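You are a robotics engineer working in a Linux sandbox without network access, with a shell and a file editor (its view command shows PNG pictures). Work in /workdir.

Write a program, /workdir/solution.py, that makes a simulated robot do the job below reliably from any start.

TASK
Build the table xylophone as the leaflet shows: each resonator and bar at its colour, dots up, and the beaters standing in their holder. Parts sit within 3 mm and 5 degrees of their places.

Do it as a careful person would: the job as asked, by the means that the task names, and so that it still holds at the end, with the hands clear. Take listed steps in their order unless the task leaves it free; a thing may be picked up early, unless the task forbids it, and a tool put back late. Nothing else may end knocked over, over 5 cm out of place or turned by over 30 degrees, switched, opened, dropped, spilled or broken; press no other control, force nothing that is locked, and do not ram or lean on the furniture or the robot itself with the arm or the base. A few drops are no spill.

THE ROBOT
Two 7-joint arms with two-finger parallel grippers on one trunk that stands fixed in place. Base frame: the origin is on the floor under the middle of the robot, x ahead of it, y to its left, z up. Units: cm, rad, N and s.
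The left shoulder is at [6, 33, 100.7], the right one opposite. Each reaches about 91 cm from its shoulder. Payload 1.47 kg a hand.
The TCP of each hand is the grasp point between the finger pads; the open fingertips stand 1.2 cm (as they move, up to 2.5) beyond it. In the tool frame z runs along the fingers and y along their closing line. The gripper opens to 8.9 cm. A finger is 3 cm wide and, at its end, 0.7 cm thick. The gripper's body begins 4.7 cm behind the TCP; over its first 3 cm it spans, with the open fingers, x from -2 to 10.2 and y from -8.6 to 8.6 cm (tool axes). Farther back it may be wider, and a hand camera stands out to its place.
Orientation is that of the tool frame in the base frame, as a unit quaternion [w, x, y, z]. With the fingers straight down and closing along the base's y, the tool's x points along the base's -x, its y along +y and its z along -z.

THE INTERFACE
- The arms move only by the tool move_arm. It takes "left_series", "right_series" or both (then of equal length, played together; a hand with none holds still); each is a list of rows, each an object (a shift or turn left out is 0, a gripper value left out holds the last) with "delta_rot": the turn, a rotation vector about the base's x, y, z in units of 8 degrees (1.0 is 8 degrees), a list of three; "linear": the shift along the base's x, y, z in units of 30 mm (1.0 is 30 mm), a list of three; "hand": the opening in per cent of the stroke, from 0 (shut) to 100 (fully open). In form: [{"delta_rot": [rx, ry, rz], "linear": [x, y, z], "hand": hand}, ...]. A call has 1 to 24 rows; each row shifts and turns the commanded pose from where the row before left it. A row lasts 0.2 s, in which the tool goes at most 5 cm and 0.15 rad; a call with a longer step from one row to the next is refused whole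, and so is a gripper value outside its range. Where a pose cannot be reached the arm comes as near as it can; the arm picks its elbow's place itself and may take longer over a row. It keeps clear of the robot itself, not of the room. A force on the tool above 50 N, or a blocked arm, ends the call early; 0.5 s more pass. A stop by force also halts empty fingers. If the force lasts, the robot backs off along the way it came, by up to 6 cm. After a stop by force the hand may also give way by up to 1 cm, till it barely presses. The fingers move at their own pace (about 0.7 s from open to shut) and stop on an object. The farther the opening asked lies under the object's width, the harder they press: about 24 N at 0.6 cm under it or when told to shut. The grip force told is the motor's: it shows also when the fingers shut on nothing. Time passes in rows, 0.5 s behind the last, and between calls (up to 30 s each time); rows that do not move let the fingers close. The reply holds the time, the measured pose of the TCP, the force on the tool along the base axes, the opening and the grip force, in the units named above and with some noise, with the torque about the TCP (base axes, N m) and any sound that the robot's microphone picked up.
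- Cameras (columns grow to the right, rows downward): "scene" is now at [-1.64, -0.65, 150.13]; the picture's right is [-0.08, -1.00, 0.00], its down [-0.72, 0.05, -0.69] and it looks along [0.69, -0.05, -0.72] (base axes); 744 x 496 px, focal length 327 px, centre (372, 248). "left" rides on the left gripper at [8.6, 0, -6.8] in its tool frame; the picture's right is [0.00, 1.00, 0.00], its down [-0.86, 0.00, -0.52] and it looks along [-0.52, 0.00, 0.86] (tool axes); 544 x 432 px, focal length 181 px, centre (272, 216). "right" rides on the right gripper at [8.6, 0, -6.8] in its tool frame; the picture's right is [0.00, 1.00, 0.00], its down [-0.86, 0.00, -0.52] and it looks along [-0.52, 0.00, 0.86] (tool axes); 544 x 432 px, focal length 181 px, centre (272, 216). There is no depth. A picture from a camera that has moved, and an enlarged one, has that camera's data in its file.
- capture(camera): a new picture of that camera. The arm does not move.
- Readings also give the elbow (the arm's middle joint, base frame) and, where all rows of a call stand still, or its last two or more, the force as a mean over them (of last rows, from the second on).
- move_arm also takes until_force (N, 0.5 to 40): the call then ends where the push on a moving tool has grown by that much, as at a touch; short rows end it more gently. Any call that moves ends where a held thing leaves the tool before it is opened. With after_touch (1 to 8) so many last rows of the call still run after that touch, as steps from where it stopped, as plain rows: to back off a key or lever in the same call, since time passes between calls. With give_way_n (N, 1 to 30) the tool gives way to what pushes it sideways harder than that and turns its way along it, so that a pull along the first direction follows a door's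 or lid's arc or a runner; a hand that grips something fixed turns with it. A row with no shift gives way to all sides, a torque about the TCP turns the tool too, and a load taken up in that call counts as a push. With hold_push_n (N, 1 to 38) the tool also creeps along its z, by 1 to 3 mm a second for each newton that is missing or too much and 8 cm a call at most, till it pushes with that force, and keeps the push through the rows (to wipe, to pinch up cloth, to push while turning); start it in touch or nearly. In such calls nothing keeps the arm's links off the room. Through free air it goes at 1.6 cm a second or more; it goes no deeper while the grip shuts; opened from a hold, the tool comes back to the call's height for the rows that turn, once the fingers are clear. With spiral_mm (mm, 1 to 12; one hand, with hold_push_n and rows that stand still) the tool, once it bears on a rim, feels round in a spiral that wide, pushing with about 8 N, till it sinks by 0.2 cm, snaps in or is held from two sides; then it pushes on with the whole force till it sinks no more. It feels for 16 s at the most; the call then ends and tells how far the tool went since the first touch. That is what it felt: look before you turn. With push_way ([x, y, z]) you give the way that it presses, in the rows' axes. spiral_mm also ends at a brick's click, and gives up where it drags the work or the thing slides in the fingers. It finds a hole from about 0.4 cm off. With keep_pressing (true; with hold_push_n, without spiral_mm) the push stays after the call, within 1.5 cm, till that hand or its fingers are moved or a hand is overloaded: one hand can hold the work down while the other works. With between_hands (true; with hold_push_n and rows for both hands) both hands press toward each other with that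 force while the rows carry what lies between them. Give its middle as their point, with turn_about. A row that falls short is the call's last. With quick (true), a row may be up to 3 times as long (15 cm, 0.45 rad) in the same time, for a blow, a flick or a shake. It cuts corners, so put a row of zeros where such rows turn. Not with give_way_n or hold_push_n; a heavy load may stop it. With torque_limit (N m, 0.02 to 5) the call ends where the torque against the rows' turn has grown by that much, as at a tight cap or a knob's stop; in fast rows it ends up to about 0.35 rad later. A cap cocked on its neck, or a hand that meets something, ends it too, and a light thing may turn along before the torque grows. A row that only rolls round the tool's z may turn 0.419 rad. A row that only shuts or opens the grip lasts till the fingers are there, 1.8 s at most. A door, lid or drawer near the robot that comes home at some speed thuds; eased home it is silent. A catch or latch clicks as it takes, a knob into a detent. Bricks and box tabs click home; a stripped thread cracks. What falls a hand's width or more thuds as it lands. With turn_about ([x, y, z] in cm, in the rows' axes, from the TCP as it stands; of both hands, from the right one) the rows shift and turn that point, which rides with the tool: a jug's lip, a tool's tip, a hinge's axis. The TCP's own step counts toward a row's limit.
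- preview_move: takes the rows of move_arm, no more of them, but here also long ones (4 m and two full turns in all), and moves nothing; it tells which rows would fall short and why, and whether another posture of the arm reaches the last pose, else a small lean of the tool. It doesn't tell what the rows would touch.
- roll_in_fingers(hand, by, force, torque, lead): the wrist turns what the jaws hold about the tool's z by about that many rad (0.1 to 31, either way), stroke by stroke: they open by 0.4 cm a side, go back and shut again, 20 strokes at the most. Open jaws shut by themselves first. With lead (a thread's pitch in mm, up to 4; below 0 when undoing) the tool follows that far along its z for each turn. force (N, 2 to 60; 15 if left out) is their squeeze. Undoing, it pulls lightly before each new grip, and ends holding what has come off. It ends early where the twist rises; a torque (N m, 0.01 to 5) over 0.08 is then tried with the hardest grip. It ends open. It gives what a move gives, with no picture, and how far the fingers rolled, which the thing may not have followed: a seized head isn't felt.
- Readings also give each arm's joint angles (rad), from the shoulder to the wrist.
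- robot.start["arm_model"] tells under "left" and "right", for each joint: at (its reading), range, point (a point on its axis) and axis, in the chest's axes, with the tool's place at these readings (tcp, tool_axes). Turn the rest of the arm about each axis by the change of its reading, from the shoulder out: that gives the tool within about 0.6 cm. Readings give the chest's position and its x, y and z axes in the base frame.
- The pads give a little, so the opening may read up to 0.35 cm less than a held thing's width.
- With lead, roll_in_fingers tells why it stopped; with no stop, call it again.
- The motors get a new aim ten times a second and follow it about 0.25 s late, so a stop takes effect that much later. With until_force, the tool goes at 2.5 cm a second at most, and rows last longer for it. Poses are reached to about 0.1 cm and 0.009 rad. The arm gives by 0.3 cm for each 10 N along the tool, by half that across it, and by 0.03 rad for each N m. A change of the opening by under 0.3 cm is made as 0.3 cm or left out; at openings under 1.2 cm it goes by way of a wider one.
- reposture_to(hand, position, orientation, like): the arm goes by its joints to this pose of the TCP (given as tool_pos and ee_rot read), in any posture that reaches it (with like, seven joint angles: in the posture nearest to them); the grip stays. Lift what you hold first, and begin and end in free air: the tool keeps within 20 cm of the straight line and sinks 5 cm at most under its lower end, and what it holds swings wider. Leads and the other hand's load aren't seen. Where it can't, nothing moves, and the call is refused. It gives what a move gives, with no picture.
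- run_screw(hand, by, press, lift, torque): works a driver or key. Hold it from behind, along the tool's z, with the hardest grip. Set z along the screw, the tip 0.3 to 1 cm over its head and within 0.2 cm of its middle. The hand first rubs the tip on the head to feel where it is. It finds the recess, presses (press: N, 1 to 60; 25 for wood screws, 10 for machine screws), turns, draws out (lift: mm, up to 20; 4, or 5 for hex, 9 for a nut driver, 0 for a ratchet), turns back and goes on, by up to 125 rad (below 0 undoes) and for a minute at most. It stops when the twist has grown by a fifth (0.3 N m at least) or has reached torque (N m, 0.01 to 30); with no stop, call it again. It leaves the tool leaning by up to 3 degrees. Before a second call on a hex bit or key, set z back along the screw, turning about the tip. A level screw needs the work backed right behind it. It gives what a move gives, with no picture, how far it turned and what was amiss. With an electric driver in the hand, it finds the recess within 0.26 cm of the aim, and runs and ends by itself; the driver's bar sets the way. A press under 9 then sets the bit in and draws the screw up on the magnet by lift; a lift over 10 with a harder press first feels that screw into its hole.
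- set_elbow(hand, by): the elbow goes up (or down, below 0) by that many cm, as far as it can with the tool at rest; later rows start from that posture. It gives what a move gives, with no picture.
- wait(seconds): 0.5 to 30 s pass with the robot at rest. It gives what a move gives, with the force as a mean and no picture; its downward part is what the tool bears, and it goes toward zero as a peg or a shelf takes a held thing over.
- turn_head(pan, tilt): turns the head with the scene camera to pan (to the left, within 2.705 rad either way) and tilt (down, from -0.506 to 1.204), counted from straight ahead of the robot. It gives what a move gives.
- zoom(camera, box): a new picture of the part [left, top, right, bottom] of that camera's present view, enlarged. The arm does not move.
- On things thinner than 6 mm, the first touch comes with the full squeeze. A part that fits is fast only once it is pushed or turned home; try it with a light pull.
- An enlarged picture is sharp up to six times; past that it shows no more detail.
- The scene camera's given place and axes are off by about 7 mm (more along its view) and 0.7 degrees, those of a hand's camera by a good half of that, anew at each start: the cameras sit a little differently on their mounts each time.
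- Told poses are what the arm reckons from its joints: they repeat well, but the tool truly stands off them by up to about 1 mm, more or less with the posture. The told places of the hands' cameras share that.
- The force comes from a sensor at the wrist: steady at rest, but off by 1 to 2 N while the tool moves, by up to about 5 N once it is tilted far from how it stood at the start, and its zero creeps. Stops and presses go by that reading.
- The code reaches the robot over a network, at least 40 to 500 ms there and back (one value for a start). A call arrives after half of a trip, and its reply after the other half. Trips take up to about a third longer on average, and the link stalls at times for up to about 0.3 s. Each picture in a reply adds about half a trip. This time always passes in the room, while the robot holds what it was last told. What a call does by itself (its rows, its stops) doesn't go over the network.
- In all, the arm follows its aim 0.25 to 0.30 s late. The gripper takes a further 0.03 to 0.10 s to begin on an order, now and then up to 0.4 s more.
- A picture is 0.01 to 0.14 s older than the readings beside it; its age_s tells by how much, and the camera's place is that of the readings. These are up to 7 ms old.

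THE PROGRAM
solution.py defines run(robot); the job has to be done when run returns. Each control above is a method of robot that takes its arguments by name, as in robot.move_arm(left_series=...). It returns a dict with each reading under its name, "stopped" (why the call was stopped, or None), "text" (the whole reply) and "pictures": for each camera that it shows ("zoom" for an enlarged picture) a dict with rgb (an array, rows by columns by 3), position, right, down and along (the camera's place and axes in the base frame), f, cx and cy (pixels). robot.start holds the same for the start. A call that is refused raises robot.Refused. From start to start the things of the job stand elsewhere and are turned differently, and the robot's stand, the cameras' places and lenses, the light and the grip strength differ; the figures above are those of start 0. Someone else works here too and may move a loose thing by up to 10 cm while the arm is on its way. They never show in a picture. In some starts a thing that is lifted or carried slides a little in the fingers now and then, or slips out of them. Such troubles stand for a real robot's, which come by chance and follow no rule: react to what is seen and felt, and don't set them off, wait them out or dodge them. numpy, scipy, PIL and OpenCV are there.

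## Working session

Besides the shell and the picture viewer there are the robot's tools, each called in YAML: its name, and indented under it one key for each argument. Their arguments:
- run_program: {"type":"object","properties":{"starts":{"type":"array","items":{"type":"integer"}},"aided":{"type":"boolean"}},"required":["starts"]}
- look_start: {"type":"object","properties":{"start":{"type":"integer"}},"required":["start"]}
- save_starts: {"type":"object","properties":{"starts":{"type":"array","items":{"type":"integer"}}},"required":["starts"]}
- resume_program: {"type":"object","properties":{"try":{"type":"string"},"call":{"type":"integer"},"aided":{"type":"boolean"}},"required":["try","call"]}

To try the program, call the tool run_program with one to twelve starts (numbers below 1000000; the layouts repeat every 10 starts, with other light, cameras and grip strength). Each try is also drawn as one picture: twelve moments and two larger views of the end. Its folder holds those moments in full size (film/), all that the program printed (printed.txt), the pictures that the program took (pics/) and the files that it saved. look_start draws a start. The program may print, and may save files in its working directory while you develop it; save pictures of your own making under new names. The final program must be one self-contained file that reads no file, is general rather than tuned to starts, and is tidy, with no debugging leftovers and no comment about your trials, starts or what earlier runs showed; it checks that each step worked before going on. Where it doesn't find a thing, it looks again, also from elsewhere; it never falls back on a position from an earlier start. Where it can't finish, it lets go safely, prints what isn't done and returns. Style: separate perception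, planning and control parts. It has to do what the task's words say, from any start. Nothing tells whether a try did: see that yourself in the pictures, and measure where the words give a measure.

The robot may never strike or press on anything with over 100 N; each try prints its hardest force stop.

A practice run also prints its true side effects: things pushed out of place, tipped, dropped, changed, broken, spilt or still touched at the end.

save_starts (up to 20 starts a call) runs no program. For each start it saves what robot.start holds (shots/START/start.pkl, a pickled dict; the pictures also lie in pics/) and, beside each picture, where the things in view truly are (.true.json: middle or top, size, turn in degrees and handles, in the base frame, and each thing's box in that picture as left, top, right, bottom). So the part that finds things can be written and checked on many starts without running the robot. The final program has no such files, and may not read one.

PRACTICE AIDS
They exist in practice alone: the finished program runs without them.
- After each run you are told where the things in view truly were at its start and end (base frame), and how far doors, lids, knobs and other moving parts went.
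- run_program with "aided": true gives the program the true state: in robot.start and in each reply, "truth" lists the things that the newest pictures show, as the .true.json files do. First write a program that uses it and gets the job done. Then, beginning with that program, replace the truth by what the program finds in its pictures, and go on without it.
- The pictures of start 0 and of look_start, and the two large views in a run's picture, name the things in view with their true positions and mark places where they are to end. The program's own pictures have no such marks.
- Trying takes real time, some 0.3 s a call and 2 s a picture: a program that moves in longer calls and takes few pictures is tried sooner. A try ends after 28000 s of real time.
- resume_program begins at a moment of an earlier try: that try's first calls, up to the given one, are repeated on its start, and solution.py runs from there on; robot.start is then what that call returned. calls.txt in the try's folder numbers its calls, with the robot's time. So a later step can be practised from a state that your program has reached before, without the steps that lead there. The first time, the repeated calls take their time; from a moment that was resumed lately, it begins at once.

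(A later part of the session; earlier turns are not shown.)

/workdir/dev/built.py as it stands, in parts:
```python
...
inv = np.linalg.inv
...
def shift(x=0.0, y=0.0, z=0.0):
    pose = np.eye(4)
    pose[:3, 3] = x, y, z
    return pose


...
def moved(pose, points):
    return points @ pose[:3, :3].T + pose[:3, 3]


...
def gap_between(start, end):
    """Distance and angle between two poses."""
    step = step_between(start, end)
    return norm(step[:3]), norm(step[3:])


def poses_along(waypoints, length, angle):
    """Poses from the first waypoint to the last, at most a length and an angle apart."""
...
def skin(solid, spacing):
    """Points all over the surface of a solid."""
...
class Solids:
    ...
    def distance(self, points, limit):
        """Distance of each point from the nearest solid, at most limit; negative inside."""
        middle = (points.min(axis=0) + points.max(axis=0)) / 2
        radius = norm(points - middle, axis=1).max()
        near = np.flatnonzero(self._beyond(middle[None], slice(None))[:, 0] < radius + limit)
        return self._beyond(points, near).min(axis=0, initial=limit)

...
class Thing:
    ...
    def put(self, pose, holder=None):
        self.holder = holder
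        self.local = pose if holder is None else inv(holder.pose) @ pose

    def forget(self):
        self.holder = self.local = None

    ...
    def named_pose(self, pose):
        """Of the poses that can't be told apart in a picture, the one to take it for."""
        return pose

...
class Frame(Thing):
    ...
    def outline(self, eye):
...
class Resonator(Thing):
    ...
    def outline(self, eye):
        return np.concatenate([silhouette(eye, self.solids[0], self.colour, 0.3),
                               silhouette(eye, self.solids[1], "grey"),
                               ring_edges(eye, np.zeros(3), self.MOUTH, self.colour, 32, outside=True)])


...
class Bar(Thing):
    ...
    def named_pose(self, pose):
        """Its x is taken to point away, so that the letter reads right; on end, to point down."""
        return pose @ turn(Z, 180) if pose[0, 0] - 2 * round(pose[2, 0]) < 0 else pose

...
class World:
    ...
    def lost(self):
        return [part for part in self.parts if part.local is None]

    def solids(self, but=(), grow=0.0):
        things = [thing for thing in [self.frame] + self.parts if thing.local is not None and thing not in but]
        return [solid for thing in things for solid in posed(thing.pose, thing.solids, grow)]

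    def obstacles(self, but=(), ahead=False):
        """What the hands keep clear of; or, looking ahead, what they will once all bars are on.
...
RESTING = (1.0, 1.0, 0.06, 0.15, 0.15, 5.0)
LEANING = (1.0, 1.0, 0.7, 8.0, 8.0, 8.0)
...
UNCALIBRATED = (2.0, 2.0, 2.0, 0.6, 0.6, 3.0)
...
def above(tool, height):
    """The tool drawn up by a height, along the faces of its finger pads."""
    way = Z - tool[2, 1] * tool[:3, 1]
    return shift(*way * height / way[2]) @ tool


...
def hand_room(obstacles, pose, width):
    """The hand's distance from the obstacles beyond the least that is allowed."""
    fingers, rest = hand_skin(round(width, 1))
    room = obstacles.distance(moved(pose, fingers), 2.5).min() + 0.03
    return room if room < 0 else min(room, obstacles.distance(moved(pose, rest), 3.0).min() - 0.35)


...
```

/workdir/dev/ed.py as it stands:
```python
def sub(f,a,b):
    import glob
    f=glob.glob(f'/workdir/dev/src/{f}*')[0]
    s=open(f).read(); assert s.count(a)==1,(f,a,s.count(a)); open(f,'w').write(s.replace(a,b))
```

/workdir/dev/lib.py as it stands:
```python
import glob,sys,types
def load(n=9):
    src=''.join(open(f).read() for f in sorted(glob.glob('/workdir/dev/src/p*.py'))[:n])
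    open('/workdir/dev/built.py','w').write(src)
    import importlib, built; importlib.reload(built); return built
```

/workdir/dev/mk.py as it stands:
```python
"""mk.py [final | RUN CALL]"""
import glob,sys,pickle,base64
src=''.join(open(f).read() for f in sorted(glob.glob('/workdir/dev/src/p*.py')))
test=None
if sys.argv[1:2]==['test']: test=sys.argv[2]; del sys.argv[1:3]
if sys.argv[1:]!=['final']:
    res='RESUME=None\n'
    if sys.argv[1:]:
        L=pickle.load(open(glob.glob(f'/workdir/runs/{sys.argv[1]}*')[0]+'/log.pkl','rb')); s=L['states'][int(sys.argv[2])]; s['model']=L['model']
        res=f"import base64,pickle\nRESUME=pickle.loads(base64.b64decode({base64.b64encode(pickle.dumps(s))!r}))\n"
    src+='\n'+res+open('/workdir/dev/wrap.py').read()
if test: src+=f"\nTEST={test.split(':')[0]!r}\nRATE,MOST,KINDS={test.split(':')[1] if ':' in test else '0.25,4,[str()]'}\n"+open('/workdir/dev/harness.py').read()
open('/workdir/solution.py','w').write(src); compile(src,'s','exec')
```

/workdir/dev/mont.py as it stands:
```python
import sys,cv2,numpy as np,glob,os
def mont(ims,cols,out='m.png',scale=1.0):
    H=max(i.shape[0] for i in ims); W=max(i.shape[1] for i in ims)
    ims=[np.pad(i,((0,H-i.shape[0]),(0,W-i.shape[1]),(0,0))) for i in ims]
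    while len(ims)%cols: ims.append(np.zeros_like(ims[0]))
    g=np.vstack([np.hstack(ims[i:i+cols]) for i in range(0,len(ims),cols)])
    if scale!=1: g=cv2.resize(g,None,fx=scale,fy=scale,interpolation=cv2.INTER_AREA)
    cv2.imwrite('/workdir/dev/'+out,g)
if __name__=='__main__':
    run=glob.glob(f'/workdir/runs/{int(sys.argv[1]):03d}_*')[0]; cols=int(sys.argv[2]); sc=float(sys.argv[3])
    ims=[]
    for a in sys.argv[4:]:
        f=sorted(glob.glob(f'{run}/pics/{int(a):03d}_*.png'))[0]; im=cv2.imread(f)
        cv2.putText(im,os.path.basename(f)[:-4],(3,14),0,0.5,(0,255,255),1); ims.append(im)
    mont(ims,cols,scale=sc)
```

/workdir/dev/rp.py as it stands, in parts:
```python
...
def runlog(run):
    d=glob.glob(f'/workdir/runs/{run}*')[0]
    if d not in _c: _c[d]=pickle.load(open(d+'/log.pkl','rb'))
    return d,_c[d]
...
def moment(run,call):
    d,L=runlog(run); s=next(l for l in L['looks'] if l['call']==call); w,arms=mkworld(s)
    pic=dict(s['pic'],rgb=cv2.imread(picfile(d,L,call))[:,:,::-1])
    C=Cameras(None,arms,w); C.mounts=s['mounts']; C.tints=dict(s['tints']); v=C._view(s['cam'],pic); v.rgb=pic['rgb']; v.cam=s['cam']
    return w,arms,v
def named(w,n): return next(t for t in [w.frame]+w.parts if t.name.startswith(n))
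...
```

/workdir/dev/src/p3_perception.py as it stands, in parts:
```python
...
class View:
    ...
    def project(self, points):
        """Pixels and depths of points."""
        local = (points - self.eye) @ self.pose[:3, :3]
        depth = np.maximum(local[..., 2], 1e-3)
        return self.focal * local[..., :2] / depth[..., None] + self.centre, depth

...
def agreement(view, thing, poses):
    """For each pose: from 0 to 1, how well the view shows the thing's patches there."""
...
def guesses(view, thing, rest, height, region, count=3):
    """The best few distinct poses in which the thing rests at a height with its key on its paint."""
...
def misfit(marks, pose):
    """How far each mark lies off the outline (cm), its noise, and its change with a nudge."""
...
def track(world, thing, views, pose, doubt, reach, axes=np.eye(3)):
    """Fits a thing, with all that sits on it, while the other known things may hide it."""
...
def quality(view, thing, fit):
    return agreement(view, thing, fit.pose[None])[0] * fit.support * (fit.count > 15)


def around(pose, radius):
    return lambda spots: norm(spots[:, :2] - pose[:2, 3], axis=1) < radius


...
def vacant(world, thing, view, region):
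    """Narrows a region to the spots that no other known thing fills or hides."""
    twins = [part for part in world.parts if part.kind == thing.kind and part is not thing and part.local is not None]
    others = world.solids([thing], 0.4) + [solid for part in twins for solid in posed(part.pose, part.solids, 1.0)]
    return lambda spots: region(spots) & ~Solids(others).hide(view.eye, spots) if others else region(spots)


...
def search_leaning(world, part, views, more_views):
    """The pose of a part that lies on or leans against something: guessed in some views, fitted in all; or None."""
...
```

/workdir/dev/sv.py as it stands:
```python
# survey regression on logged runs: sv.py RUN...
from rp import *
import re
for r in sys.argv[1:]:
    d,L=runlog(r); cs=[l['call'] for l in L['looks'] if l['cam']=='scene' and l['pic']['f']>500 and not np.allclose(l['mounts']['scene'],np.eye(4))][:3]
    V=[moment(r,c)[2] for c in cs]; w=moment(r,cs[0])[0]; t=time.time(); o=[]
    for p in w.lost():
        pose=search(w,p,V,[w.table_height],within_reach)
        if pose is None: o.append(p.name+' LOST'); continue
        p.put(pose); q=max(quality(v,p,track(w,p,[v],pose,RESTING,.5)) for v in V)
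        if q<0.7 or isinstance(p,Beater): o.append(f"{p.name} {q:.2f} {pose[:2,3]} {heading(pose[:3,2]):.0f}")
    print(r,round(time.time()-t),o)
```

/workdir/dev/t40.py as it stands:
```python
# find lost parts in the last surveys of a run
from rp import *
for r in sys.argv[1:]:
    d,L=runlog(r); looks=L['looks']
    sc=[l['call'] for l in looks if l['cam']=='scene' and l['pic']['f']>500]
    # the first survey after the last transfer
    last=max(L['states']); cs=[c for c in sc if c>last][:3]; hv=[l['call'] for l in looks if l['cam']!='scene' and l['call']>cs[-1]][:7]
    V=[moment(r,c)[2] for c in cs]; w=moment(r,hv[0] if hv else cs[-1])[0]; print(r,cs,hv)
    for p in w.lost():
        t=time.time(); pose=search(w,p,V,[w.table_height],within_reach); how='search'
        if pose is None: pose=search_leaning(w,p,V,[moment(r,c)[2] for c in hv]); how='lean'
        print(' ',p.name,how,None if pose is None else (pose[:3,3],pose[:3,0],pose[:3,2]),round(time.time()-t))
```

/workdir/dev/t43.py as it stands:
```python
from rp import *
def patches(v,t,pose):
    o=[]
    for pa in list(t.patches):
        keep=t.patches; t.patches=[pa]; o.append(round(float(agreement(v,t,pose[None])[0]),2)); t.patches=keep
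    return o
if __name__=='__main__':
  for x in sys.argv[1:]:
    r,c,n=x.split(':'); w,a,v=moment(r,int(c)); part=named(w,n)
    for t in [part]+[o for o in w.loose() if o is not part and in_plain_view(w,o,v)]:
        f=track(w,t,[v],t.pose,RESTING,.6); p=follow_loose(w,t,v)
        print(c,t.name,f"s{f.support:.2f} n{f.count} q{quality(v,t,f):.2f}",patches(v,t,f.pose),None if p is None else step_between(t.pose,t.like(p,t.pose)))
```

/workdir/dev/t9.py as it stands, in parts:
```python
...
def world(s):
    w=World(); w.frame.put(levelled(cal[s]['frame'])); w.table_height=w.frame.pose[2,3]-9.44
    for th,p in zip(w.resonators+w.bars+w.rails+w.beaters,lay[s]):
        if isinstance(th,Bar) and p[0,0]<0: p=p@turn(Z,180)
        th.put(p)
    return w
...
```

```bash
cd /workdir/dev; export OMP_NUM_THREADS=1; cat > /tmp/e.py <<'E'
from ed import sub
import glob
sub('p2','''    seated_gap     how far from its seat it may be seen and still count as seated
    """

    seated_doubt, seated_gap, hold = (0.3, 0.3, 0.05, 0.2, 0.2, 2.0), 0.28, 0.8
''','''    seated_gap     how far from its seat it may be seen and still count as seated
    least_cover    which share of its outline must show against the table
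    """

    seated_doubt, seated_gap, hold, least_cover = (0.3, 0.3, 0.05, 0.2, 0.2, 2.0), 0.28, 0.8, 0.2
''')
sub('p2','''    held_doubt = (0.3, 0.1, 0.2, 0.3, 1.5, 0.3)
''','''    held_doubt, least_cover = (0.3, 0.1, 0.2, 0.3, 1.5, 0.3), 0.58
''')
sub('p3','''* fit.support * (fit.count > 15)''','''* fit.support * (fit.count > 15 and fit.cover > thing.least_cover)''')
sub('p3','''def search(world, thing, views, heights, region, doubt=RESTING):
    """The pose in which the views show the thing resting at one of the heights; or None."""
    found = []
    for rest in thing.rests:
        for view in views:
            free = vacant(world, thing, view, region)
            options = [guess for height in heights for guess in guesses(view, thing, rest, height, free)]
            for _, pose in sorted(options, key=lambda guess: -guess[0])[:3]:
                fit = track(world, thing, [view], pose, doubt, 0.7)
                found.append((quality(view, thing, fit), fit))
        if any(merit > 0.8 for merit, _ in found):
            break
    found = [(merit * np.sqrt(fit.count), fit.pose) for merit, fit in found if merit > 0.45]
    return thing.named_pose(max(found, key=lambda option: option[0])[1]) if found else None
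''','''def best_pose(thing, sightings):
    """The pose of the best of some fits, each given with its view; or None if none is good."""
    rated = [(quality(view, thing, fit), fit) for view, fit in sightings]
    rated = [(merit * np.sqrt(fit.count), fit.pose) for merit, fit in rated if merit > 0.42]
    return thing.named_pose(max(rated, key=lambda option: option[0])[1]) if rated else None


def resting_fits(world, thing, views, heights, region, doubt=RESTING):
    """Fits of the thing lying at one of the heights, each with its view; the usual way of lying first."""
    found = []
    for rest in thing.rests:
        for view in views:
            free = vacant(world, thing, view, region)
            options = [guess for height in heights for guess in guesses(view, thing, rest, height, free)]
            found += [(view, track(world, thing, [view], pose, doubt, 0.7))
                      for _, pose in sorted(options, key=lambda guess: -guess[0])[:3]]
        if any(quality(view, thing, fit) > 0.8 for view, fit in found):
            break
    return found


def search(world, thing, views, heights, doubt=RESTING):
    """The pose in which the views show the thing lying anywhere at one of the heights; or None."""
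    return best_pose(thing, resting_fits(world, thing, views, heights, within_reach, doubt))


def confirm(world, part, views):
    """The pose of a loose part if the views show it about where it was, else None."""
    pose = best_pose(part, [(view, track(world, part, [view], part.pose, RESTING, 0.5)) for view in views])
    return pose if pose is None or gap_between(part.pose, pose)[0] > 0.8 else part.pose
''')
sub('p3','''    if fit.support < 0.7:
        leaning = track(world, part, [view], part.pose, LEANING, 0.8)
        fit = leaning if leaning.support > fit.support + 0.2 else fit
    if quality(view, part, fit) > 0.45:
        return fit.pose
    return search(world, part, [view], [world.table_height], around(part.pose, 14))
''','''    if quality(view, part, fit) > 0.55:
        return fit.pose
    pose = best_pose(part, [(view, fit)] + resting_fits(world, part, [view], [world.table_height], around(part.pose, 14)))
    return best_pose(part, [(view, track(world, part, [view], part.pose, LEANING, 0.8))]) if pose is None else pose
''')
sub('p6','''USUAL_TABLE_HEIGHT + np.arange(-9, 10, 1.5), within_reach, UNCALIBRATED)''','''USUAL_TABLE_HEIGHT + np.arange(-9, 10, 1.5), UNCALIBRATED)''')
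sub('p6','''        for part in world.lost():
            pose = search(world, part, views, [world.table_height], within_reach)
            if pose is not None:
                part.put(pose)
''','''        for part in world.lost():
            part.put(search(world, part, views, [world.table_height]))
''')
sub('p6','''            if not any(quality(view, part, track(world, part, [view], part.pose, RESTING, 0.5)) > 0.45 for view in views):
                part.forget()
''','''            part.put(confirm(world, part, views))
''')
sub('p6','''            if part in world.lost() and (pose := search_leaning(world, part, views, close_views)) is not None:
                part.put(pose)
''','''            if part in world.lost():
                part.put(search_leaning(world, part, views, close_views))
''')
sub('p2','''    def put(self, pose, holder=None):
''','''    def put(self, pose, holder=None):
        """Notes where it is; a pose of None means that it is lost."""
''')
s=open(glob.glob('src/p4*')[0]).read(); a=s.index('def route('); b=s.index('def release_for')
sub('p4',s[a:b],'''def is_free(obstacles, waypoints, spacing, width, room, load=None, load_room=0.0):
    """Whether the hand, and the points of its load, keep their room all along the way."""
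    return all(hand_room(obstacles, pose, width) > room
               and (load is None or obstacles.distance(moved(pose, load), 2).min() > load_room)
               for pose in poses_along(waypoints, spacing, 6.0)[1:])


def route(obstacles, start, end, width, lifts, load=None):
    """The lowest free way up, across and down, as waypoints; or None.

    lifts are the least at both ends. Where something overhangs the start, the way leads back first.
    """
    off, over = above(start, lifts[0]), above(end, lifts[1])
    if not (is_free(obstacles, [start, off], 1.2, width, 0) and is_free(obstacles, [end, over], 1.2, width, 0)):
        return None
    for way in ([off], [off, shift(-5) @ off]):
        for height in np.arange(min(off[2, 3], over[2, 3]), 122, 1.5):
            first, last = (above(pose, max(0, height - pose[2, 3])) for pose in (way[-1], over))
            if is_free(obstacles, [first, last], 2.0, width, 1.0, load, 1.4):
                if all(is_free(obstacles, leg, 1.2, width, 0, load, -0.15) for leg in (way + [first], [over, last])):
                    return [start] + way * (len(way) > 1) + [first, last, end]
                break
    return None


''')
E
PYTHONPATH=. python3 /tmp/e.py; sed -i 's/\[w.table_height\],within_reach)/[w.table_height])/' sv.py t40.py; (timeout 550 python3 t9.py 0 0 10 11 12 13 14 15 16 17 18 19 > new9b.txt 2>&1 &) ; python3 t43.py "022_start30:298:beater 1" "022_start30:207:pink res" "022_start31:206:pink res" "022_start31:538:teal bar" "022_start31:286:pin rail 1" "022_start34:268:pin rail 2" "022_start34:465:orange bar" "022_start34:662:teal bar"; python3 sv.py 016_start22 021_start3{0,1,2,3,4,5,6,7,8,9} | cut -c1-200; sleep 120;  diff <(sed 's/ [0-9.]*s$//' new9.txt) <(sed 's/ [0-9.]*s$//' new9b.txt) | head -50
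```

```text
298 beater 1 s0.76 n104 q0.78 [1.03, 1.03, 1.03] [ 0.1  -0.16 -0.02  0.02  0.02 -0.47]
298 beater 2 s0.68 n66 q0.56 [0.58, 1.0, 0.97] [-0.11 -0.34 -0.01 -0.01 -0.    0.02]
207 pink resonator s0.47 n51 q0.40 [0.47, 1.02, 1.03, 1.03, 0.78, 1.03, 0.0] [  -1.4    -0.03   -0.01   -1.27 -160.62   36.58]
206 pink resonator s0.50 n55 q0.45 [0.54, 1.03, 1.03, 1.03, 0.78, 1.03, 0.0] [  -1.61   -0.12   -0.01    5.25 -158.47   44.01]
538 teal bar s1.00 n184 q0.99 [1.03, 0.96, 0.0, 0.0, 0.0, 0.0] [ 0.02  0.15  0.04  0.   -0.   -0.03]
538 pink bar s0.11 n2 q0.00 [0.0, 0.0, 0.03, 0.2, 0.2, 0.0] [-3.78  5.94  0.   -0.   -0.   97.58]
286 pin rail 1 s0.64 n159 q0.42 [0.5, 0.41, 1.03, 0.0, 0.88, 0.0] [-0.01  0.05 -0.03 -0.06 -0.    0.09]
286 beater 2 s1.00 n120 q0.83 [0.58, 1.0, 0.97] [ 0.01 -0.    0.03 -0.03  0.01  0.04]
268 pin rail 2 s0.81 n172 q0.74 [0.71, 1.03, 1.03, 0.0, 0.0, 0.0] [-0.23  0.12 -0.07  0.06 -0.01  0.67]
268 beater 1 s0.79 n119 q0.81 [1.03, 1.03, 1.03] [ 0.01 -0.04 -0.05  0.03 -0.02  0.74]
268 beater 2 s0.63 n87 q0.63 [1.03, 0.97, 1.0] [-0.01  0.23 -0.06 -0.01  0.05  1.28]
465 orange bar s0.72 n123 q0.71 [1.03, 0.96, 0.0, 0.0, 0.0, 0.0] [-0.48  0.35  0.01  0.01  0.04  0.19]
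465 green bar s0.00 n0 q0.00 [0.0, 0.0, 0.25, 0.27, 0.0, 0.03] None
465 pink bar s0.99 n183 q0.98 [1.03, 1.03, 0.0, 0.0, 0.0, 0.89] [-0.1   0.29 -0.07  0.    0.04 -0.16]
662 teal bar s0.75 n156 q0.13 [0.03, 1.03, 0.0, 0.0, 0.0, 0.0] [  0.73   1.32  -0.04   0.13  -0.07 173.7 ]
016_start22 14 ['beater 1 0.83 [ 65.62 -19.96] -88', 'beater 2 0.75 [65.08 19.76] 91']
021_start30 17 ['beater 1 0.90 [68.62 21.44] 82', 'beater 2 0.88 [ 69.73 -18.97] -85']
021_start31 11 ['beater 1 0.93 [70.39 20.66] 74', 'beater 2 0.88 [ 69.7  -19.99] -83']
021_start32 10 ['beater 1 0.86 [65.22 19.72] 92', 'beater 2 0.82 [ 65.78 -19.99] -88']
021_start33 16 ['beater 1 0.86 [65.84 20.87] 90', 'beater 2 0.78 [ 64.65 -19.07] -94']
021_start34 11 ['beater 1 0.89 [66.35 19.2 ] 106', 'beater 2 0.74 [ 68.09 -20.72] -84']
021_start35 11 ['yellow resonator 0.68 [ 62.67 -52.09] 151', 'beater 1 0.80 [ 65.81 -20.77] -89', 'beater 2 0.77 [65.28 20.87] 90']
021_start36 10 ['yellow resonator 0.62 [ 76.16 -56.62] 71', 'beater 1 0.91 [66.99 22.56] 91', 'beater 2 0.86 [ 65.48 -21.66] -90']
021_start37 10 ['beater 1 0.91 [66.96 19.45] 80', 'beater 2 0.86 [ 66.11 -20.73] -94']
021_start38 11 ['beater 1 0.81 [ 64.38 -20.13] -94', 'beater 2 0.81 [64.18 20.54] 94']
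021_start39 10 ['beater 1 0.97 [66.2  19.05] 93', 'beater 2 0.80 [ 65.69 -20.92] -90']
2c2
<  A  beater 1        l STAGE [56.  7.] c2.3/0.3 pick az-98 p30 r0 o2.4 place az40 p30 r0 lift3
---
>  A  beater 1        l STAGE [56.  7.] c2.3/0.3 pick az-98 p30 r0 o2.4 place az40 p30 r0 lift12
8c8
<  A  beater 1        l STAGE [56.  7.] c2.8/0.7 pick az-93 p31 r-7 o3.2 place az40 p30 r0 lift2
---
>  A  beater 1        l STAGE [56.  7.] c2.8/0.7 pick az-93 p31 r-7 o3.2 place az40 p30 r0 lift11
14,15c14,15
<  A  beater 1        r STAGE [56. 16.] c1.9/0.3 pick az92 p42 r-0 o2.4 place az80 p42 r0 lift2
<  A  beater 2        l STAGE [ 53. -29.] c1.7/0.3 pick az-89 p42 r-0 o1.7 place az-60 p42 r0 lift2
---
>  A  beater 1        r STAGE [56. 16.] c1.9/0.3 pick az92 p42 r-0 o2.4 place az80 p42 r0 lift6
>  A  beater 2        l STAGE [ 53. -29.] c1.7/0.3 pick az-89 p42 r-0 o1.7 place az-60 p42 r0 lift3
19c19
<  A  beater 1        l STAGE [ 59. -22.] c2.2/0.6 pick az-91 p52 r-0 o3.2 place az-80 p52 r0 lift2
---
>  A  beater 1        l STAGE [ 59. -22.] c2.2/0.6 pick az-91 p52 r-0 o3.2 place az-80 p52 r0 lift9
26,27c26,27
<  A  beater 2        l STAGE [56.  7.] c1.8/0.0 pick az-74 p42 r0 o3.2 place az40 p42 r0 lift2
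<   orange bar      r STAGE [62.  0.] c0.4/0.0 pick az3 p56 r-0 o4.5 place az-0 p56 r0 lift11
---
>  A  beater 2        l STAGE [56.  7.] c1.8/0.0 pick az-74 p42 r0 o3.2 place az40 p42 r0 lift12
>   orange bar      r STAGE [62.  0.] c0.4/0.0 pick az3 p56 r-0 o4.5 place az-0 p56 r0 lift12
31c31
<  A  beater 1        r STAGE [56. 23.] c2.2/0.7 pick az83 p43 r7 o1.7 place az60 p42 r0 lift3
---
>  A  beater 1        r STAGE [56. 23.] c2.2/0.7 pick az83 p43 r7 o1.7 place az60 p42 r0 lift5
36,37c36,37
<  A  beater 1        l STAGE [ 56. -29.] c1.8/0.3 pick az-89 p42 r-0 o3.2 place az-60 p42 r0 lift3
<  A  beater 2        r STAGE [59. 16.] c1.6/0.0 pick az89 p42 r-0 o1.7 place az80 p42 r0 lift2
---
>  A  beater 1        l STAGE [ 56. -29.] c1.8/0.3 pick az-89 p42 r-0 o3.2 place az-60 p42 r0 lift8
>  A  beater 2        r STAGE [59. 16.] c1.6/0.0 pick az89 p42 r-0 o1.7 place az80 p42 r0 lift5
41,42c41,42
<  A  beater 1        l STAGE [ 53. -23.] c2.3/0.8 pick az-84 p44 r-15 o1.7 place az-60 p42 r0 lift2
<  A  beater 2        r STAGE [56. -1.] c1.6/0.2 pick az86 p42 r-0 o1.7 place az60 p42 r0 lift2
---
>  A  beater 1        l STAGE [ 53. -23.] c2.3/0.8 pick az-84 p44 r-15 o1.7 place az-60 p42 r0 lift3
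>  A  beater 2        r STAGE [56. -1.] c1.6/0.2 pick az86 p42 r-0 o1.7 place az60 p42 r0 lift5
46c46
<  A  beater 1        l STAGE [56.  5.] c2.8/0.7 pick az-74 p31 r-7 o1.7 place az60 p30 r0 lift12
---
>  A  beater 1        l STAGE [56.  5.] c2.8/0.7 pick az-74 p31 r-7 o1.7 place az60 p30 r0 lift15
51c51
<  A  beater 1        l STAGE [53. 23.] c2.3/0.3 pick az-87 p30 r-0 o1.7 place az60 p30 r0 lift3
---
>  A  beater 1        l STAGE [53. 23.] c2.3/0.3 pick az-87 p30 r-0 o1.7 place az60 p30 r0 lift14
```

```bash
cd /workdir/dev; python3 mk.py test drop
```

```text
(no output)
```

run_program:
  starts: [32,33,36,37]

```text
start 32: the program ran to its end; ended at 1220 s after 603 calls; force stops 0; side effects: none; picture: runs/023_start32/film.png
truly, at the start (base frame, cm): xylophone frame middle [77.9, 1.1, 79.4], turned -93.0 degrees; pin rail middle [51.8, -0.8, 76.0], turned -91.0 degrees; pin rail middle [60.6, 1.9, 76.0], turned -92.0 degrees; red resonator middle [57.0, -31.4, 78.1], turned 95.0 degrees; red dot bar middle [73.2, 26.9, 74.7], turned -91.0 degrees; orange resonator middle [54.2, 32.3, 77.6], turned 88.0 degrees; orange dot bar middle [74.2, -39.2, 74.7], turned -92.0 degrees; yellow resonator middle [55.2, -46.2, 77.2], turned 82.0 degrees; yellow dot bar middle [76.0, 38.5, 74.7], turned -86.0 degrees; green resonator middle [54.3, 46.0, 77.1], turned 54.0 degrees; green dot bar middle [75.8, -26.2, 74.7], turned -89.0 degrees; teal resonator middle [57.4, -19.9, 76.7], turned 94.0 degrees; teal dot bar middle [78.0, -49.0, 74.7], turned -121.0 degrees; blue resonator middle [60.9, 37.4, 76.4], turned 93.0 degrees; blue dot bar middle [76.7, 32.5, 74.7], turned -87.0 degrees; purple resonator middle [59.0, -38.6, 76.2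], turned 76.0 degrees
truly, at the end (base frame, cm): xylophone frame middle [77.9, 1.1, 79.4], turned -93.0 degrees; pin rail middle [82.7, 2.7, 85.4], turned -96.0 degrees; pin rail middle [64.2, 2.5, 77.1], turned -94.0 degrees; red resonator middle [78.9, 17.7, 80.7], turned 111.0 degrees; red dot bar middle [73.2, 26.9, 74.7], turned -91.0 degrees; orange resonator middle [78.7, 13.4, 81.2], turned 89.0 degrees; orange dot bar middle [74.2, -39.2, 74.7], turned -92.0 degrees; yellow resonator middle [78.4, 9.3, 81.6], turned 122.0 degrees; yellow dot bar middle [76.0, 38.5, 74.7], turned -86.0 degrees; green resonator middle [78.2, 5.0, 81.7], turned -3.0 degrees; green dot bar middle [75.8, -26.2, 74.7], turned -89.0 degrees; teal resonator middle [78.0, 0.9, 82.1], turned 111.0 degrees; teal dot bar middle [78.0, -49.0, 74.7], turned -121.0 degrees; blue resonator middle [77.7, -3.3, 82.4], turned 65.0 degrees; blue dot bar middle [76.7, 32.5, 74.7], turned -87.0 degrees; purple resonator middle [77.4, -7.5, 82.6], turned -161.0 degrees
Trying again: things aren't where they were.
Trying again: things aren't where they were.
DROPPED green resonator [53.55 46.   85.37]
Trying again: dropped.
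DROPPED purple resonator [75.7  -9.74 92.42]
Trying again: dropped.
Trying again: the right arm didn't get through: out of reach.
Trying again: things aren't where they were.
Trying again: things aren't where they were.
DROPPED pin rail 1 [63.6   2.05 91.22]
Trying again: dropped.
Trying again: things aren't where they were.
Trying again: things aren't where they were.
Trying again: things aren't where they were.
Trying again: the fingers met something beside the pin rail 1.
Trying again: the fingers met something beside the pin rail 1.
Trying again: things aren't where they were.
Trying again: things aren't where they were.
Trying again: things aren't where they were.
Trying again: things aren't where they were.
Trying again: things aren't where they were.
Trying again: things aren't where they were.
Trying again: the fingers met something beside the beater 2.
Trying again: the fingers met something beside the beater 2.
Trying again: the fingers met something beside the beater 2.
Trying again: the fingers met something beside the beater 2.
Trying again: the fingers met something beside the beater 2.
Stopped: no way was found for the pin rail 1.
Not in place: pin rail 1, red bar, orange bar, yellow bar, green bar, teal bar, blue bar, purple bar, pink bar, beater 1, beater 2

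start 33: the program ran to its end; ended at 570 s after 395 calls; force stops 0; side effects: none; picture: runs/023_start33/film.png
truly, at the start (base frame, cm): xylophone frame middle [78.9, -0.8, 79.4], turned -85.0 degrees; pin rail middle [56.2, 0.0, 76.0], turned -89.0 degrees; pin rail middle [60.4, 0.0, 76.0], turned -88.0 degrees; red resonator middle [57.8, -32.7, 78.1], turned 76.0 degrees; red dot bar middle [73.1, 26.6, 74.7], turned -94.0 degrees; orange resonator middle [67.0, 33.4, 77.6], turned 94.0 degrees; orange dot bar middle [77.6, -38.9, 74.7], turned -91.0 degrees; yellow resonator middle [60.1, -48.2, 77.2], turned 114.0 degrees; yellow dot bar middle [72.7, 38.3, 74.7], turned -90.0 degrees; green resonator middle [53.2, 36.8, 77.1], turned 102.0 degrees; green dot bar middle [75.0, -26.4, 74.7], turned -86.0 degrees; teal resonator middle [61.3, -26.3, 76.7], turned 101.0 degrees; teal dot bar middle [75.9, -45.0, 74.7], turned -96.0 degrees; blue resonator middle [57.7, 42.7, 76.4], turned 73.0 degrees; blue dot bar middle [83.5, 33.0, 74.7], turned -89.0 degrees; purple resonator middle [61.8, -39.7, 76.2], turned 61.0 degrees
truly, at the end (base frame, cm): xylophone frame middle [78.9, -0.8, 79.4], turned -85.0 degrees; pin rail middle [56.2, 0.0, 76.0], turned -89.0 degrees; pin rail middle [60.4, 0.0, 76.0], turned -88.0 degrees; red resonator middle [77.5, 15.6, 80.7], turned 92.0 degrees; red dot bar middle [73.1, 26.6, 74.7], turned -94.0 degrees; orange resonator middle [80.1, 9.9, 84.9], turned -135.0 degrees; orange dot bar middle [77.6, -38.9, 74.7], turned -91.0 degrees; yellow resonator middle [74.5, -4.2, 86.6], turned 128.0 degrees; yellow dot bar middle [72.9, 38.4, 74.7], turned -90.0 degrees; green resonator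 middle [78.6, 3.1, 81.7], turned 99.0 degrees; green dot bar middle [75.0, -26.4, 74.7], turned -86.0 degrees; teal resonator middle [61.3, -26.3, 76.7], turned 101.0 degrees; teal dot bar middle [75.9, -45.0, 74.7], turned -96.0 degrees; blue resonator middle [57.7, 42.7, 76.4], turned 73.0 degrees; blue dot bar middle [83.5, 33.0, 74.7], turned -89.0 degrees; purple resonator middle [61.8, -39.7, 76.2], turned 61.0 degrees
DROPPED orange resonator [72.15 21.86 95.37]
Trying again: dropped.
Trying again: things aren't where they were.
Trying again: things aren't where they were.
Trying again: the orange resonator isn't in its seat.
DROPPED yellow resonator [73.6  -4.42 93.15]
Trying again: dropped.
DROPPED green resonator [52.34 36.75 91.01]
Trying again: dropped.
Trying again: things aren't where they were.
Trying again: things aren't where they were.
Trying again: things aren't where they were.
Trying again: things aren't where they were.
Trying again: things aren't where they were.
Trying again: things aren't where they were.
Trying again: things aren't where they were.
Trying again: things aren't where they were.
Trying again: things aren't where they were.
Trying again: things aren't where they were.
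Trying again: things aren't where they were.
Trying again: things aren't where they were.
Trying again: things aren't where they were.
Trying again: things aren't where they were.
Stopped: no way was found for the orange resonator and the yellow resonator.
Not in place: orange resonator, yellow resonator, teal resonator, blue resonator, purple resonator, pink resonator, pin rail 1, pin rail 2, red bar, orange bar, yellow bar, green bar, teal bar, blue bar, purple bar, pink bar, beater 1, beater 2

start 36: the program ran to its end; ended at 425 s after 239 calls; force stops 0; side effects: none; picture: runs/023_start36/film.png
truly, at the start (base frame, cm): xylophone frame middle [78.8, -0.6, 79.4], turned -88.0 degrees; pin rail middle [56.4, 2.7, 76.0], turned -89.0 degrees; pin rail middle [61.3, -0.1, 76.0], turned -91.0 degrees; red resonator middle [56.9, -31.1, 78.1], turned 91.0 degrees; red dot bar middle [75.8, 27.1, 74.7], turned -88.0 degrees; orange resonator middle [60.2, 31.4, 77.6], turned 93.0 degrees; orange dot bar middle [76.6, -38.6, 74.7], turned -90.0 degrees; yellow resonator middle [71.1, -53.0, 77.2], turned 75.0 degrees; yellow dot bar middle [75.8, 38.1, 74.7], turned -82.0 degrees; green resonator middle [58.8, 44.5, 77.1], turned 100.0 degrees; green dot bar middle [78.0, -26.4, 74.7], turned -93.0 degrees; teal resonator middle [56.2, -20.4, 76.7], turned 108.0 degrees; teal dot bar middle [77.8, -44.7, 74.7], turned -84.0 degrees; blue resonator middle [61.3, 39.1, 76.4], turned 85.0 degrees; blue dot bar middle [75.0, 32.1, 74.7], turned -90.0 degrees; purple resonator middle [65.1, -45.1, 76.2], turned 78.0 degrees
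truly, at the end (base frame, cm): xylophone frame middle [78.8, -0.6, 79.4], turned -88.0 degrees; pin rail middle [56.4, 2.7, 76.0], turned -89.0 degrees; pin rail middle [61.3, -0.1, 76.0], turned -91.0 degrees; red resonator middle [68.7, -9.0, 75.6], turned 172.0 degrees; red dot bar middle [75.8, 27.1, 74.7], turned -88.0 degrees; orange resonator middle [78.4, 11.8, 81.2], turned 15.0 degrees; orange dot bar middle [76.6, -38.6, 74.7], turned -90.0 degrees; yellow resonator middle [78.6, 7.5, 81.6], turned 125.0 degrees; yellow dot bar middle [75.8, 38.1, 74.7], turned -82.0 degrees; green resonator middle [78.7, 3.3, 81.7], turned 88.0 degrees; green dot bar middle [78.0, -26.4, 74.7], turned -93.0 degrees; teal resonator middle [56.2, -20.4, 76.7], turned 108.0 degrees; teal dot bar middle [77.8, -44.7, 74.7], turned -84.0 degrees; blue resonator middle [61.1, 39.1, 76.4], turned 85.0 degrees; blue dot bar middle [75.0, 32.1, 74.7], turned -90.0 degrees; purple resonator middle [65.1, -45.1, 76.2], turned 78.0 degrees
DROPPED red resonator [69.26 -1.67 94.8 ]
Trying again: dropped.
DROPPED orange resonator [59.31 31.62 93.64]
Trying again: dropped.
Trying again: the left arm didn't get through: out of reach.
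Trying again: things aren't where they were.
Trying again: things aren't where they were.
Trying again: things aren't where they were.
Trying again: things aren't where they were.
Trying again: things aren't where they were.
Stopped: no way was found for the red resonator.
Not in place: red resonator, teal resonator, blue resonator, purple resonator, pink resonator, pin rail 1, pin rail 2, red bar, orange bar, yellow bar, green bar, teal bar, blue bar, purple bar, pink bar, beater 1, beater 2

start 37: the program ran to its end; ended at 915 s after 546 calls; force stops 0; side effects: none; picture: runs/023_start37/film.png
truly, at the start (base frame, cm): xylophone frame middle [78.7, 1.0, 79.4], turned -90.0 degrees; pin rail middle [52.2, -3.0, 76.0], turned -89.0 degrees; pin rail middle [58.3, -0.3, 76.0], turned -94.0 degrees; red resonator middle [58.2, -32.8, 78.1], turned 84.0 degrees; red dot bar middle [74.6, 26.3, 74.7], turned -92.0 degrees; orange resonator middle [55.6, 33.0, 77.6], turned 81.0 degrees; orange dot bar middle [77.3, -38.5, 74.7], turned -96.0 degrees; yellow resonator middle [54.7, -44.7, 77.2], turned 96.0 degrees; yellow dot bar middle [71.6, 38.4, 74.7], turned -99.0 degrees; green resonator middle [57.0, 45.4, 77.1], turned 65.0 degrees; green dot bar middle [73.2, -25.8, 74.7], turned -87.0 degrees; teal resonator middle [60.6, -25.0, 76.7], turned 83.0 degrees; teal dot bar middle [74.3, -49.0, 74.7], turned -82.0 degrees; blue resonator middle [58.1, 39.0, 76.4], turned 115.0 degrees; blue dot bar middle [75.0, 32.1, 74.7], turned -90.0 degrees; purple resonator middle [64.1, -39.4, 76.2], turned 87.0 degrees
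truly, at the end (base frame, cm): xylophone frame middle [78.7, 1.0, 79.4], turned -90.0 degrees; pin rail middle [52.2, -3.0, 76.0], turned -89.0 degrees; pin rail middle [58.3, -0.4, 76.0], turned -94.0 degrees; red resonator middle [78.7, 17.5, 80.7], turned -153.0 degrees; red dot bar middle [74.6, 26.3, 74.7], turned -92.0 degrees; orange resonator middle [78.8, 13.2, 81.2], turned -112.0 degrees; orange dot bar middle [77.3, -38.5, 74.7], turned -96.0 degrees; yellow resonator middle [78.7, 9.1, 81.6], turned 127.0 degrees; yellow dot bar middle [71.6, 38.4, 74.7], turned -99.0 degrees; green resonator middle [78.7, 4.9, 81.7], turned 25.0 degrees; green dot bar middle [73.2, -25.8, 74.7], turned -87.0 degrees; teal resonator middle [57.2, 27.6, 75.6], turned -156.0 degrees; teal dot bar middle [74.3, -49.0, 74.7], turned -82.0 degrees; blue resonator middle [78.6, -3.5, 82.4], turned 99.0 degrees; blue dot bar middle [75.0, 32.1, 74.7], turned -90.0 degrees; purple resonator middle [78.6, -7.8, 82.6], turned 114.0 degrees
DROPPED red resonator [ 57.5  -32.18  91.26]
Trying again: dropped.
DROPPED orange resonator [54.65 33.21 93.81]
Trying again: dropped.
Trying again: things aren't where they were.
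Trying again: things aren't where they were.
DROPPED orange resonator [56.58 23.66 94.31]
Trying again: dropped.
Trying again: things aren't where they were.
Trying again: things aren't where they were.
DROPPED teal resonator [ 69.09 -11.46  93.48]
Trying again: dropped.
Trying again: things aren't where they were.
Trying again: things aren't where they were.
Trying again: things aren't where they were.
Trying again: things aren't where they were.
Trying again: things aren't where they were.
Trying again: things aren't where they were.
Trying again: things aren't where they were.
Trying again: things aren't where they were.
Trying again: things aren't where they were.
Trying again: things aren't where they were.
Trying again: things aren't where they were.
Trying again: things aren't where they were.
Trying again: things aren't where they were.
Trying again: things aren't where they were.
Trying again: things aren't where they were.
Trying again: things aren't where they were.
Trying again: things aren't where they were.
Stopped: no way was found for the teal resonator.
Not in place: teal resonator, pin rail 1, pin rail 2, red bar, orange bar, yellow bar, green bar, teal bar, blue bar, purple bar, pink bar, beater 1, beater 2
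```

```bash
cd /workdir/dev; cat > tr.sh <<'E'
#!/bin/bash
# compact trace of a run from a call on: tr.sh RUN FROM TO
awk -v a=$2 -v b=${3:-9999} '/^(==|##)/{c=$2} /^ *[0-9]+ /{c=$1} c>=a&&c<=b' /workdir/runs/$1*/out.txt | grep -E '^(==|##|--)|follow_loose|REFUSED|SLID|stopped' | sed -E 's/Trying again: //; s/things aren.t where they were/MOVED/; s/ +/ /g; s/cpu[0-9]+ //; s/ r-?0\.[0-9]//g; s/(\.[0-9])[0-9]/\1/g; s/stopped in row.*(force|left the).*/STOP \1/; s/resonator/res/; s/follow_loose/fl/' | cut -c1-135
E
chmod +x tr.sh; ./tr.sh 023_start37 330 | head -40; echo; ./tr.sh 023_start36 100 | head -40; grep -h 'left the tool' ../runs/01[6-9]*/out.txt ../runs/02[01]*/out.txt | grep -v '^##' | cut -c1-100
```

```text
== 330 teal res left c2.4/0.6 STAGE pick [67.5 -8.8 77.7] az-4.0 p40.0 o5.0 place [57.3 28.9 77.8] az-100.0 p40.0
 fl teal res [ 0.1 0.1 -0.0 0.0 0. -0.7] s0.4 n38
 fl teal res [ 0.1 0.0 -0. -0.1 0.0 2.1] s0.3 n30
 fl teal res [ 0.3 0.0 -0.2 -1.4 -15.3 2.1] s0.3 n38
## 337 MOVED.
== 344 teal res left c2.5/0.6 STAGE pick [67.5 -8.5 77.7] az-16.7 p41.1 r10.0 o5.0 place [56.9 29.0 77.8] az-87.5 p41.1 r-10.0
 fl teal res [ 0.1 0.1 -0.0 0.0 0.0 -0.3] s0.4 n33
 fl teal res [ 0.1 -0.0 -0.0 -0.0 0. 0.8] s0.3 n25
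 fl teal res [ 0.2 -0.1 -0.4 -1.1 -12.3 2.0] s0.3 n37
## 349 MOVED.
== 356 teal res left c2.6/0.6 STAGE pick [67.5 -8.9 77.7] az-4.8 p40.0 o5.0 place [56.6 29.0 77.7] az-76.3 p44.2 r-19.9
 fl teal res [ 0.1 0.1 -0. -0.0 0.0 1.0] s0.4 n38
 fl teal res [ 0.1 0. -0.0 -0.0 0. 0.8] s0.3 n28
 fl teal res [ 0.2 0.0 -0.2 -1.0 -15.1 0.8] s0.3 n36
## 361 MOVED.
== 368 teal res left c2.9/0.6 STAGE pick [67.5 -8.5 77.7] az-18.4 p41.1 r10.0 o5.0 place [57.6 28.8 77.8] az-112.5 p41.1 r10.0
 fl teal res [ 0.2 0.2 -0. -0.1 0.0 1.4] s0.5 n42
 fl teal res [ 0.0 -0.0 -0. -0.1 0. 1.8] s0.3 n29
 fl teal res [ 0.1 -0.1 -0.3 -0.9 -9.6 2.3] s0.4 n32
## 373 MOVED.
== 380 teal res left c3.0/0.6 STAGE pick [67.4 -9.2 77.7] az6.9 p41.1 r-10.0 o5.0 place [56.9 29.0 77.8] az-87.5 p41.1 r-10.0
 fl teal res [ 0.1 0.1 -0.0 -0.4 0.0 5.6] s0.4 n31
 fl teal res [ 0.1 0.0 -0. -0.0 -0.0 1.1 ] s0.3 n24
 fl teal res [ 0.3 0.1 -0.1 -0.5 -16.0 0.1] s0.3 n38
## 385 MOVED.
== 392 teal res right c2.1/0.6 STAGE pick [67.4 -8.9 77.7] az0.2 p40.0 o5.0 place [56.6 30.9 77.7] az76.3 p44.2 r19.9
 fl teal res [ 0.1 -0.0 -0. 0.2 -0. -2.4] s0.5 n44
 fl teal res [ 0.1 -0.0 -0.0 -0.0 -0. 0.2] s0.3 n30
 fl teal res [ 0.2 -0.0 -0.4 -0.5 -15.4 -0.7] s0.3 n38
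## 397 MOVED.
== 404 teal res left c2.2/0.5 STAGE pick [63. -8.5 77.4 ] az-4.7 p29.9 o5.0 place [58.1 26.6 77.4] az100.0 p29.9
 fl teal res [-0.0 0.1 0.0 -0.1 0.0 1.8] s0.6 n35
 fl teal res [ 0.6 -0.0 -0.0 0.1 -0.0 -1.3] s0.7 n38
## 409 MOVED.
== 416 teal res left c2.3/0.5 STAGE pick [62.7 -9.5 77.4] az7.8 p29.9 o5.0 place [58.1 26.6 77.4] az100.0 p29.9
 fl teal res [ 0.1 -0.1 0.0 0.2 0.0 -3.2] s0.6 n37
 fl teal res [ 0.4 0. -0.0 0.2 0.0 -2.5] s0.8 n48
 fl teal res [ 0.2 -0.0 0.1 -0.1 3.5 -2.1] s0.8 n24
## 421 MOVED.
== 428 teal res right c2.4/0.6 STAGE pick [67.5 -8.9 77.7] az-5.2 p40.0 o5.0 place [56.9 30.9 77.8] az87.5 p41.1 r10.0

== 110 yellow res right c1.7/0.5 STAGE pick [ 74.3 -56.0 80.8] az-19.1 p65.0 o5.0 place [ 60. -33.9 77.5] az90.0 p28.8
 fl yellow res [0. 0. 0. 0. 0. 0.] s0.0 n0
## 115 MOVED.
== 122 yellow res right c1.8/0.5 STAGE pick [ 74.6 -55.4 80.8] az-39.0 p65.0 o5.0 place [ 60. -33.9 77.5] az90.0 p28.8
 fl yellow res [0. 0. 0. 0. 0. 0.] s0.0 n0
 fl yellow res [0. 0. 0. 0. 0. 0.] s0.0 n0
## 125 MOVED.
== 132 yellow res right c1.8/0.5 STAGE pick [ 74.2 -56.6 80.8] az1.1 p65.0 o5.0 place [ 60. -33.9 77.5] az90.0 p28.8
 fl yellow res [0. 0. 0. 0. 0. 0.] s0.0 n0
## 135 MOVED.
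== 142 yellow res right c1.8/0.5 STAGE pick [ 74.4 -55.7 80.8] az-28.9 p65.0 o5.0 place [ 59.6 -33.9 77.5] az71.9 p30.4 r-10.0
 fl yellow res [0. 0. 0. 0. 0. 0.] s0.0 n0
 fl yellow res [0. 0. 0. 0. 0. 0.] s0.0 n0
## 145 MOVED.
== 152 yellow res right c1.8/0.5 STAGE pick [ 74.2 -56.3 80.8] az-9.1 p65.0 o5.0 place [ 59.6 -33.9 77.5] az71.9 p30.4 r-10.0
 fl yellow res [0. 0. 0. 0. 0. 0.] s0.0 n0
## 155 MOVED.
== 162 yellow res right c0.5/0.0 pick [ 70.1 -52.8 82.1] az-8.3 p50.0 o5.0 place [77.8 6.9 86.6] az41.8 p50.0
 fl yellow res [ 0.0 0.0 -0.0 -0. 0. -0. ] s1.0 n101
 fl yellow res [-0.0 -0.0 -0.0 0. 0. -0. ] s0.9 n93
== 186 orange res left c3.4/0.8 pick [65.0 43.8 77.7] az-124.7 p22.2 r10.0 o5.0 place [76.6 12.2 85.9] az-18.1 p66.5
 fl orange res [ 0.0 -0.0 -0.0 -0.0 -0.0 0.8] s0.7 n55
 fl orange res [ 0.0 -0.0 -0.0 0.0 0.0 -1.0] s0.9 n67
 SLID [-0.2 -0.1 0.0 -0.0 -0.0 -0. ]
== 211 beater 2 right c3.1/0.6 STAGE pick [ 65.4 -18.4 77.2] az89.9 p30.0 o3.2 place [ 61.6 -25.1 77.3] az-80.0 p30.0
 fl beater 2 [ 0.1 -0.0 -0.0 -0.0 -0. -0.0] s0.8 n123
 fl beater 2 [ 0.0 -0.0 -0.0 0. 0. 0.0] s0.9 n132
 221 t397 move r n11 [ 65.6 -18.4 76.9] az89.6 p30.2 w3.1 F[-0.1, 0.4, 1.0] G STOP force
 229 t412 move r n13 [ 61.7 -25.1 76.9] az-80.2 p30.0 w0.7 F[0.1, -0.5, 0.4] G STOP force
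 fl beater 2 [ 0.1 -0.0 -0.0 0.0 0.0 -0.1] s0.9 n141
## 239 Stopped: no way was found for the red res.
## 239 Not in place: red res, teal resonator, blue resonator, purple resonator, pink resonator, pin rail 1, pin rail 2, red bar, orange
  38 t79 move l n22 [ 57.25 -32.03  94.95] az-46.2 p50.0 r-0.0 w2.48 F[-0.2, 0.4, -0.3]  stopped in 
  76 t144 move l n3 [66.22 33.64 84.93] az-12.8 p49.9 r-0.2 w2.28 F[-0.1, 0.6, -0.4]  stopped in row
 385 t680 move r n21 [ 75.41 -37.17  92.63] az-3.7 p55.6 r-0.0 w2.2 F[0.4, -0.8, 0.3]  stopped in ro
  37 t74 move l n23 [ 57.15 -32.21  94.86] az-43.6 p50.1 r-0.0 w2.48 F[-0.2, -0.6, 0.4]  stopped in 
  38 t79 move l n22 [ 58.94 -16.06  94.79] az-37.9 p50.5 r0.1 w2.55 F[0.5, 0.3, 0.0]  stopped in row
  69 t126 move l n15 [59.39 31.26 95.28] az-7.3 p50.2 r-0.2 w2.43 F[1.3, -1.1, 0.0]  stopped in row 
 293 t517 move r n3 [ 73.85 -38.5   79.24] az0.1 p56.1 r-0.2 w2.21 F[0.3, 0.1, 0.0]  stopped in row 
 414 t716 move l n24 [72.13 46.12 92.63] az12.0 p56.1 r0.1 w2.21 F[-0.2, -0.6, -0.7]  stopped in row
 457 t781 move r n14 [ 74.13 -32.05  88.27] az3.4 p56.1 r-0.0 w2.24 F[-0.1, 0.1, 0.1]  stopped in ro
 167 t278 move r n3 [ 63.21 -39.49  81.7 ] az5.9 p49.9 r0.1 w2.48 F[-0.1, 0.0, 0.0]  stopped in row 
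 408 t666 move l n19 [73.77 32.31 92.51] az0.0 p55.7 r0.0 w2.18 F[-0.2, 0.1, 0.4]  stopped in row 5 
 445 t720 move l n24 [69.31 48.48 89.25] az1.6 p55.7 r-0.1 w2.18 F[-0.4, -0.3, 0.5]  stopped in row 
 461 t742 move l n3 [69.66 49.41 79.04] az4.2 p56.0 r0.1 w2.18 F[-0.4, -0.4, 0.3]  stopped in row 3 
 102 t206 move l n22 [74.09 32.22 94.16] az-2.9 p49.9 r-0.2 w2.48 F[-0.2, -0.6, -0.4]  stopped in ro
 199 t370 move l n3 [59.76 40.29 82.22] az-11.4 p49.9 r-0.4 w2.48 F[0.0, 0.0, -0.3]  stopped in row 
 327 t621 move l n3 [72.08 27.02 79.05] az-0.8 p55.5 r0.1 w2.16 F[0.0, 0.0, 0.0]  stopped in row 3 (
 451 t854 move l n19 [75.55 32.48 91.03] az3.6 p56.1 r-0.0 w2.21 F[-0.4, -0.2, -0.6]  stopped in row
 171 t290 move r n19 [ 64.23 -44.9   92.18] az0.3 p49.9 r-0.0 w2.44 F[0.1, 0.0, -0.1]  stopped in ro
 328 t557 move l n17 [70.34 38.69 92.69] az-9.1 p56.0 r0.1 w2.2 F[0.3, -0.5, 0.0]  stopped in row 5 
```

```bash
cd /workdir/dev; cat > zv.py <<'E'
# zv.py COLS HALF RUN:call:name ...  crop about a part; its believed outline (cyan) and the marks of a RESTING fit (green in / red out)
from rp import *
ims=[]; H=int(sys.argv[2])
for x in sys.argv[3:]:
    r,c,n=x.split(':'); w,a,v=moment(r,int(c)); t=named(w,n)
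    if t.local is None:
        d,L=runlog(r); nx=next(s for s in sorted(L['looks']+list(L['states'].values())+[L['end']],key=lambda l:l['call']) if s['call']>=int(c) and s['things'][1+w.parts.index(t)][0] is not None); t.put(nx['things'][1+w.parts.index(t)][0])
    f=track(w,t,[v],t.pose,RESTING,.6); p=v.project(moved(t.pose,skin(t.solids[0],9)).mean(axis=0))[0]; x0,y0=np.clip(p,H,v.size-H).astype(int); S=300/(2*H)
    im=cv2.resize(v.rgb[y0-H:y0+H,x0-H:x0+H,::-1],(300,300),interpolation=cv2.INTER_CUBIC); im=(255*(im/255)**0.8).astype(np.uint8)
    def dots(P,col):
        for q in (P-(x0-H,y0-H)+.5)*S: cv2.circle(im,tuple(np.int32(q)),1,col,-1)
    dots(v.project(moved(f.pose,t.outline(moved(inv(f.pose),v.eye))['point']))[0],(255,255,0)); m=f.marks[0]
    if len(m.points): e,no,_=misfit(m,f.pose); dots(m.pixels[abs(e)<2*no],(0,255,0)); dots(m.pixels[abs(e)>=2*no],(0,0,255))
    cv2.putText(im,f"{c} s{f.support:.2f} a{agreement(v,t,f.pose[None])[0]:.2f}",(3,14),0,0.5,(0,255,255),1); ims.append(im)
mont(ims,int(sys.argv[1]))
E
python3 zv.py 5 45 "023_start37:328:teal res" "023_start37:337:teal res" "023_start37:407:teal res" "023_start37:409:teal res" "023_start37:421:teal res" "023_start36:110:yellow res" "023_start36:115:yellow res" "023_start36:125:yellow res" "023_start36:108:red res" "023_start36:237:red res" 2>&1 | tail -3; grep -E 'look' ../runs/023_start37/out.txt | awk '$1>320&&$1<425{printf "%s%s ",$1,substr($3,1,1)}'; echo; grep -E 'look' ../runs/023_start36/out.txt | awk '$1>40&&$1<130||$1>225{printf "%s%s ",$1,substr($3,1,1)}'
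```

```text
    d,L=runlog(run); s=next(l for l in L['looks'] if l['call']==call); w,arms=mkworld(s)
                       ~~~~^^^^^^^^^^^^^^^^^^^^^^^^^^^^^^^^^^^^^^^^^^
StopIteration
321r 323r 327r 330r 335l 337l 341s 342s 343s 344s 347l 349l 353s 354s 355s 356s 359l 361l 365s 366s 367s 368s 371l 373l 377s 378s 379s 380s 383l 385l 389s 390s 391s 392s 395r 397r 401s 402s 403s 404s 407l 409l 413s 414s 415s 416s 419l 421l 
43s 44s 45s 46s 49l 51l 62s 63s 64s 65s 68l 70l 78l 83l 87s 88s 89s 90s 93l 95l 101l 103l 107l 110l 115r 119s 120s 121s 122s 125r 129s 227r 232r 236s 237s 238s 239s 
```

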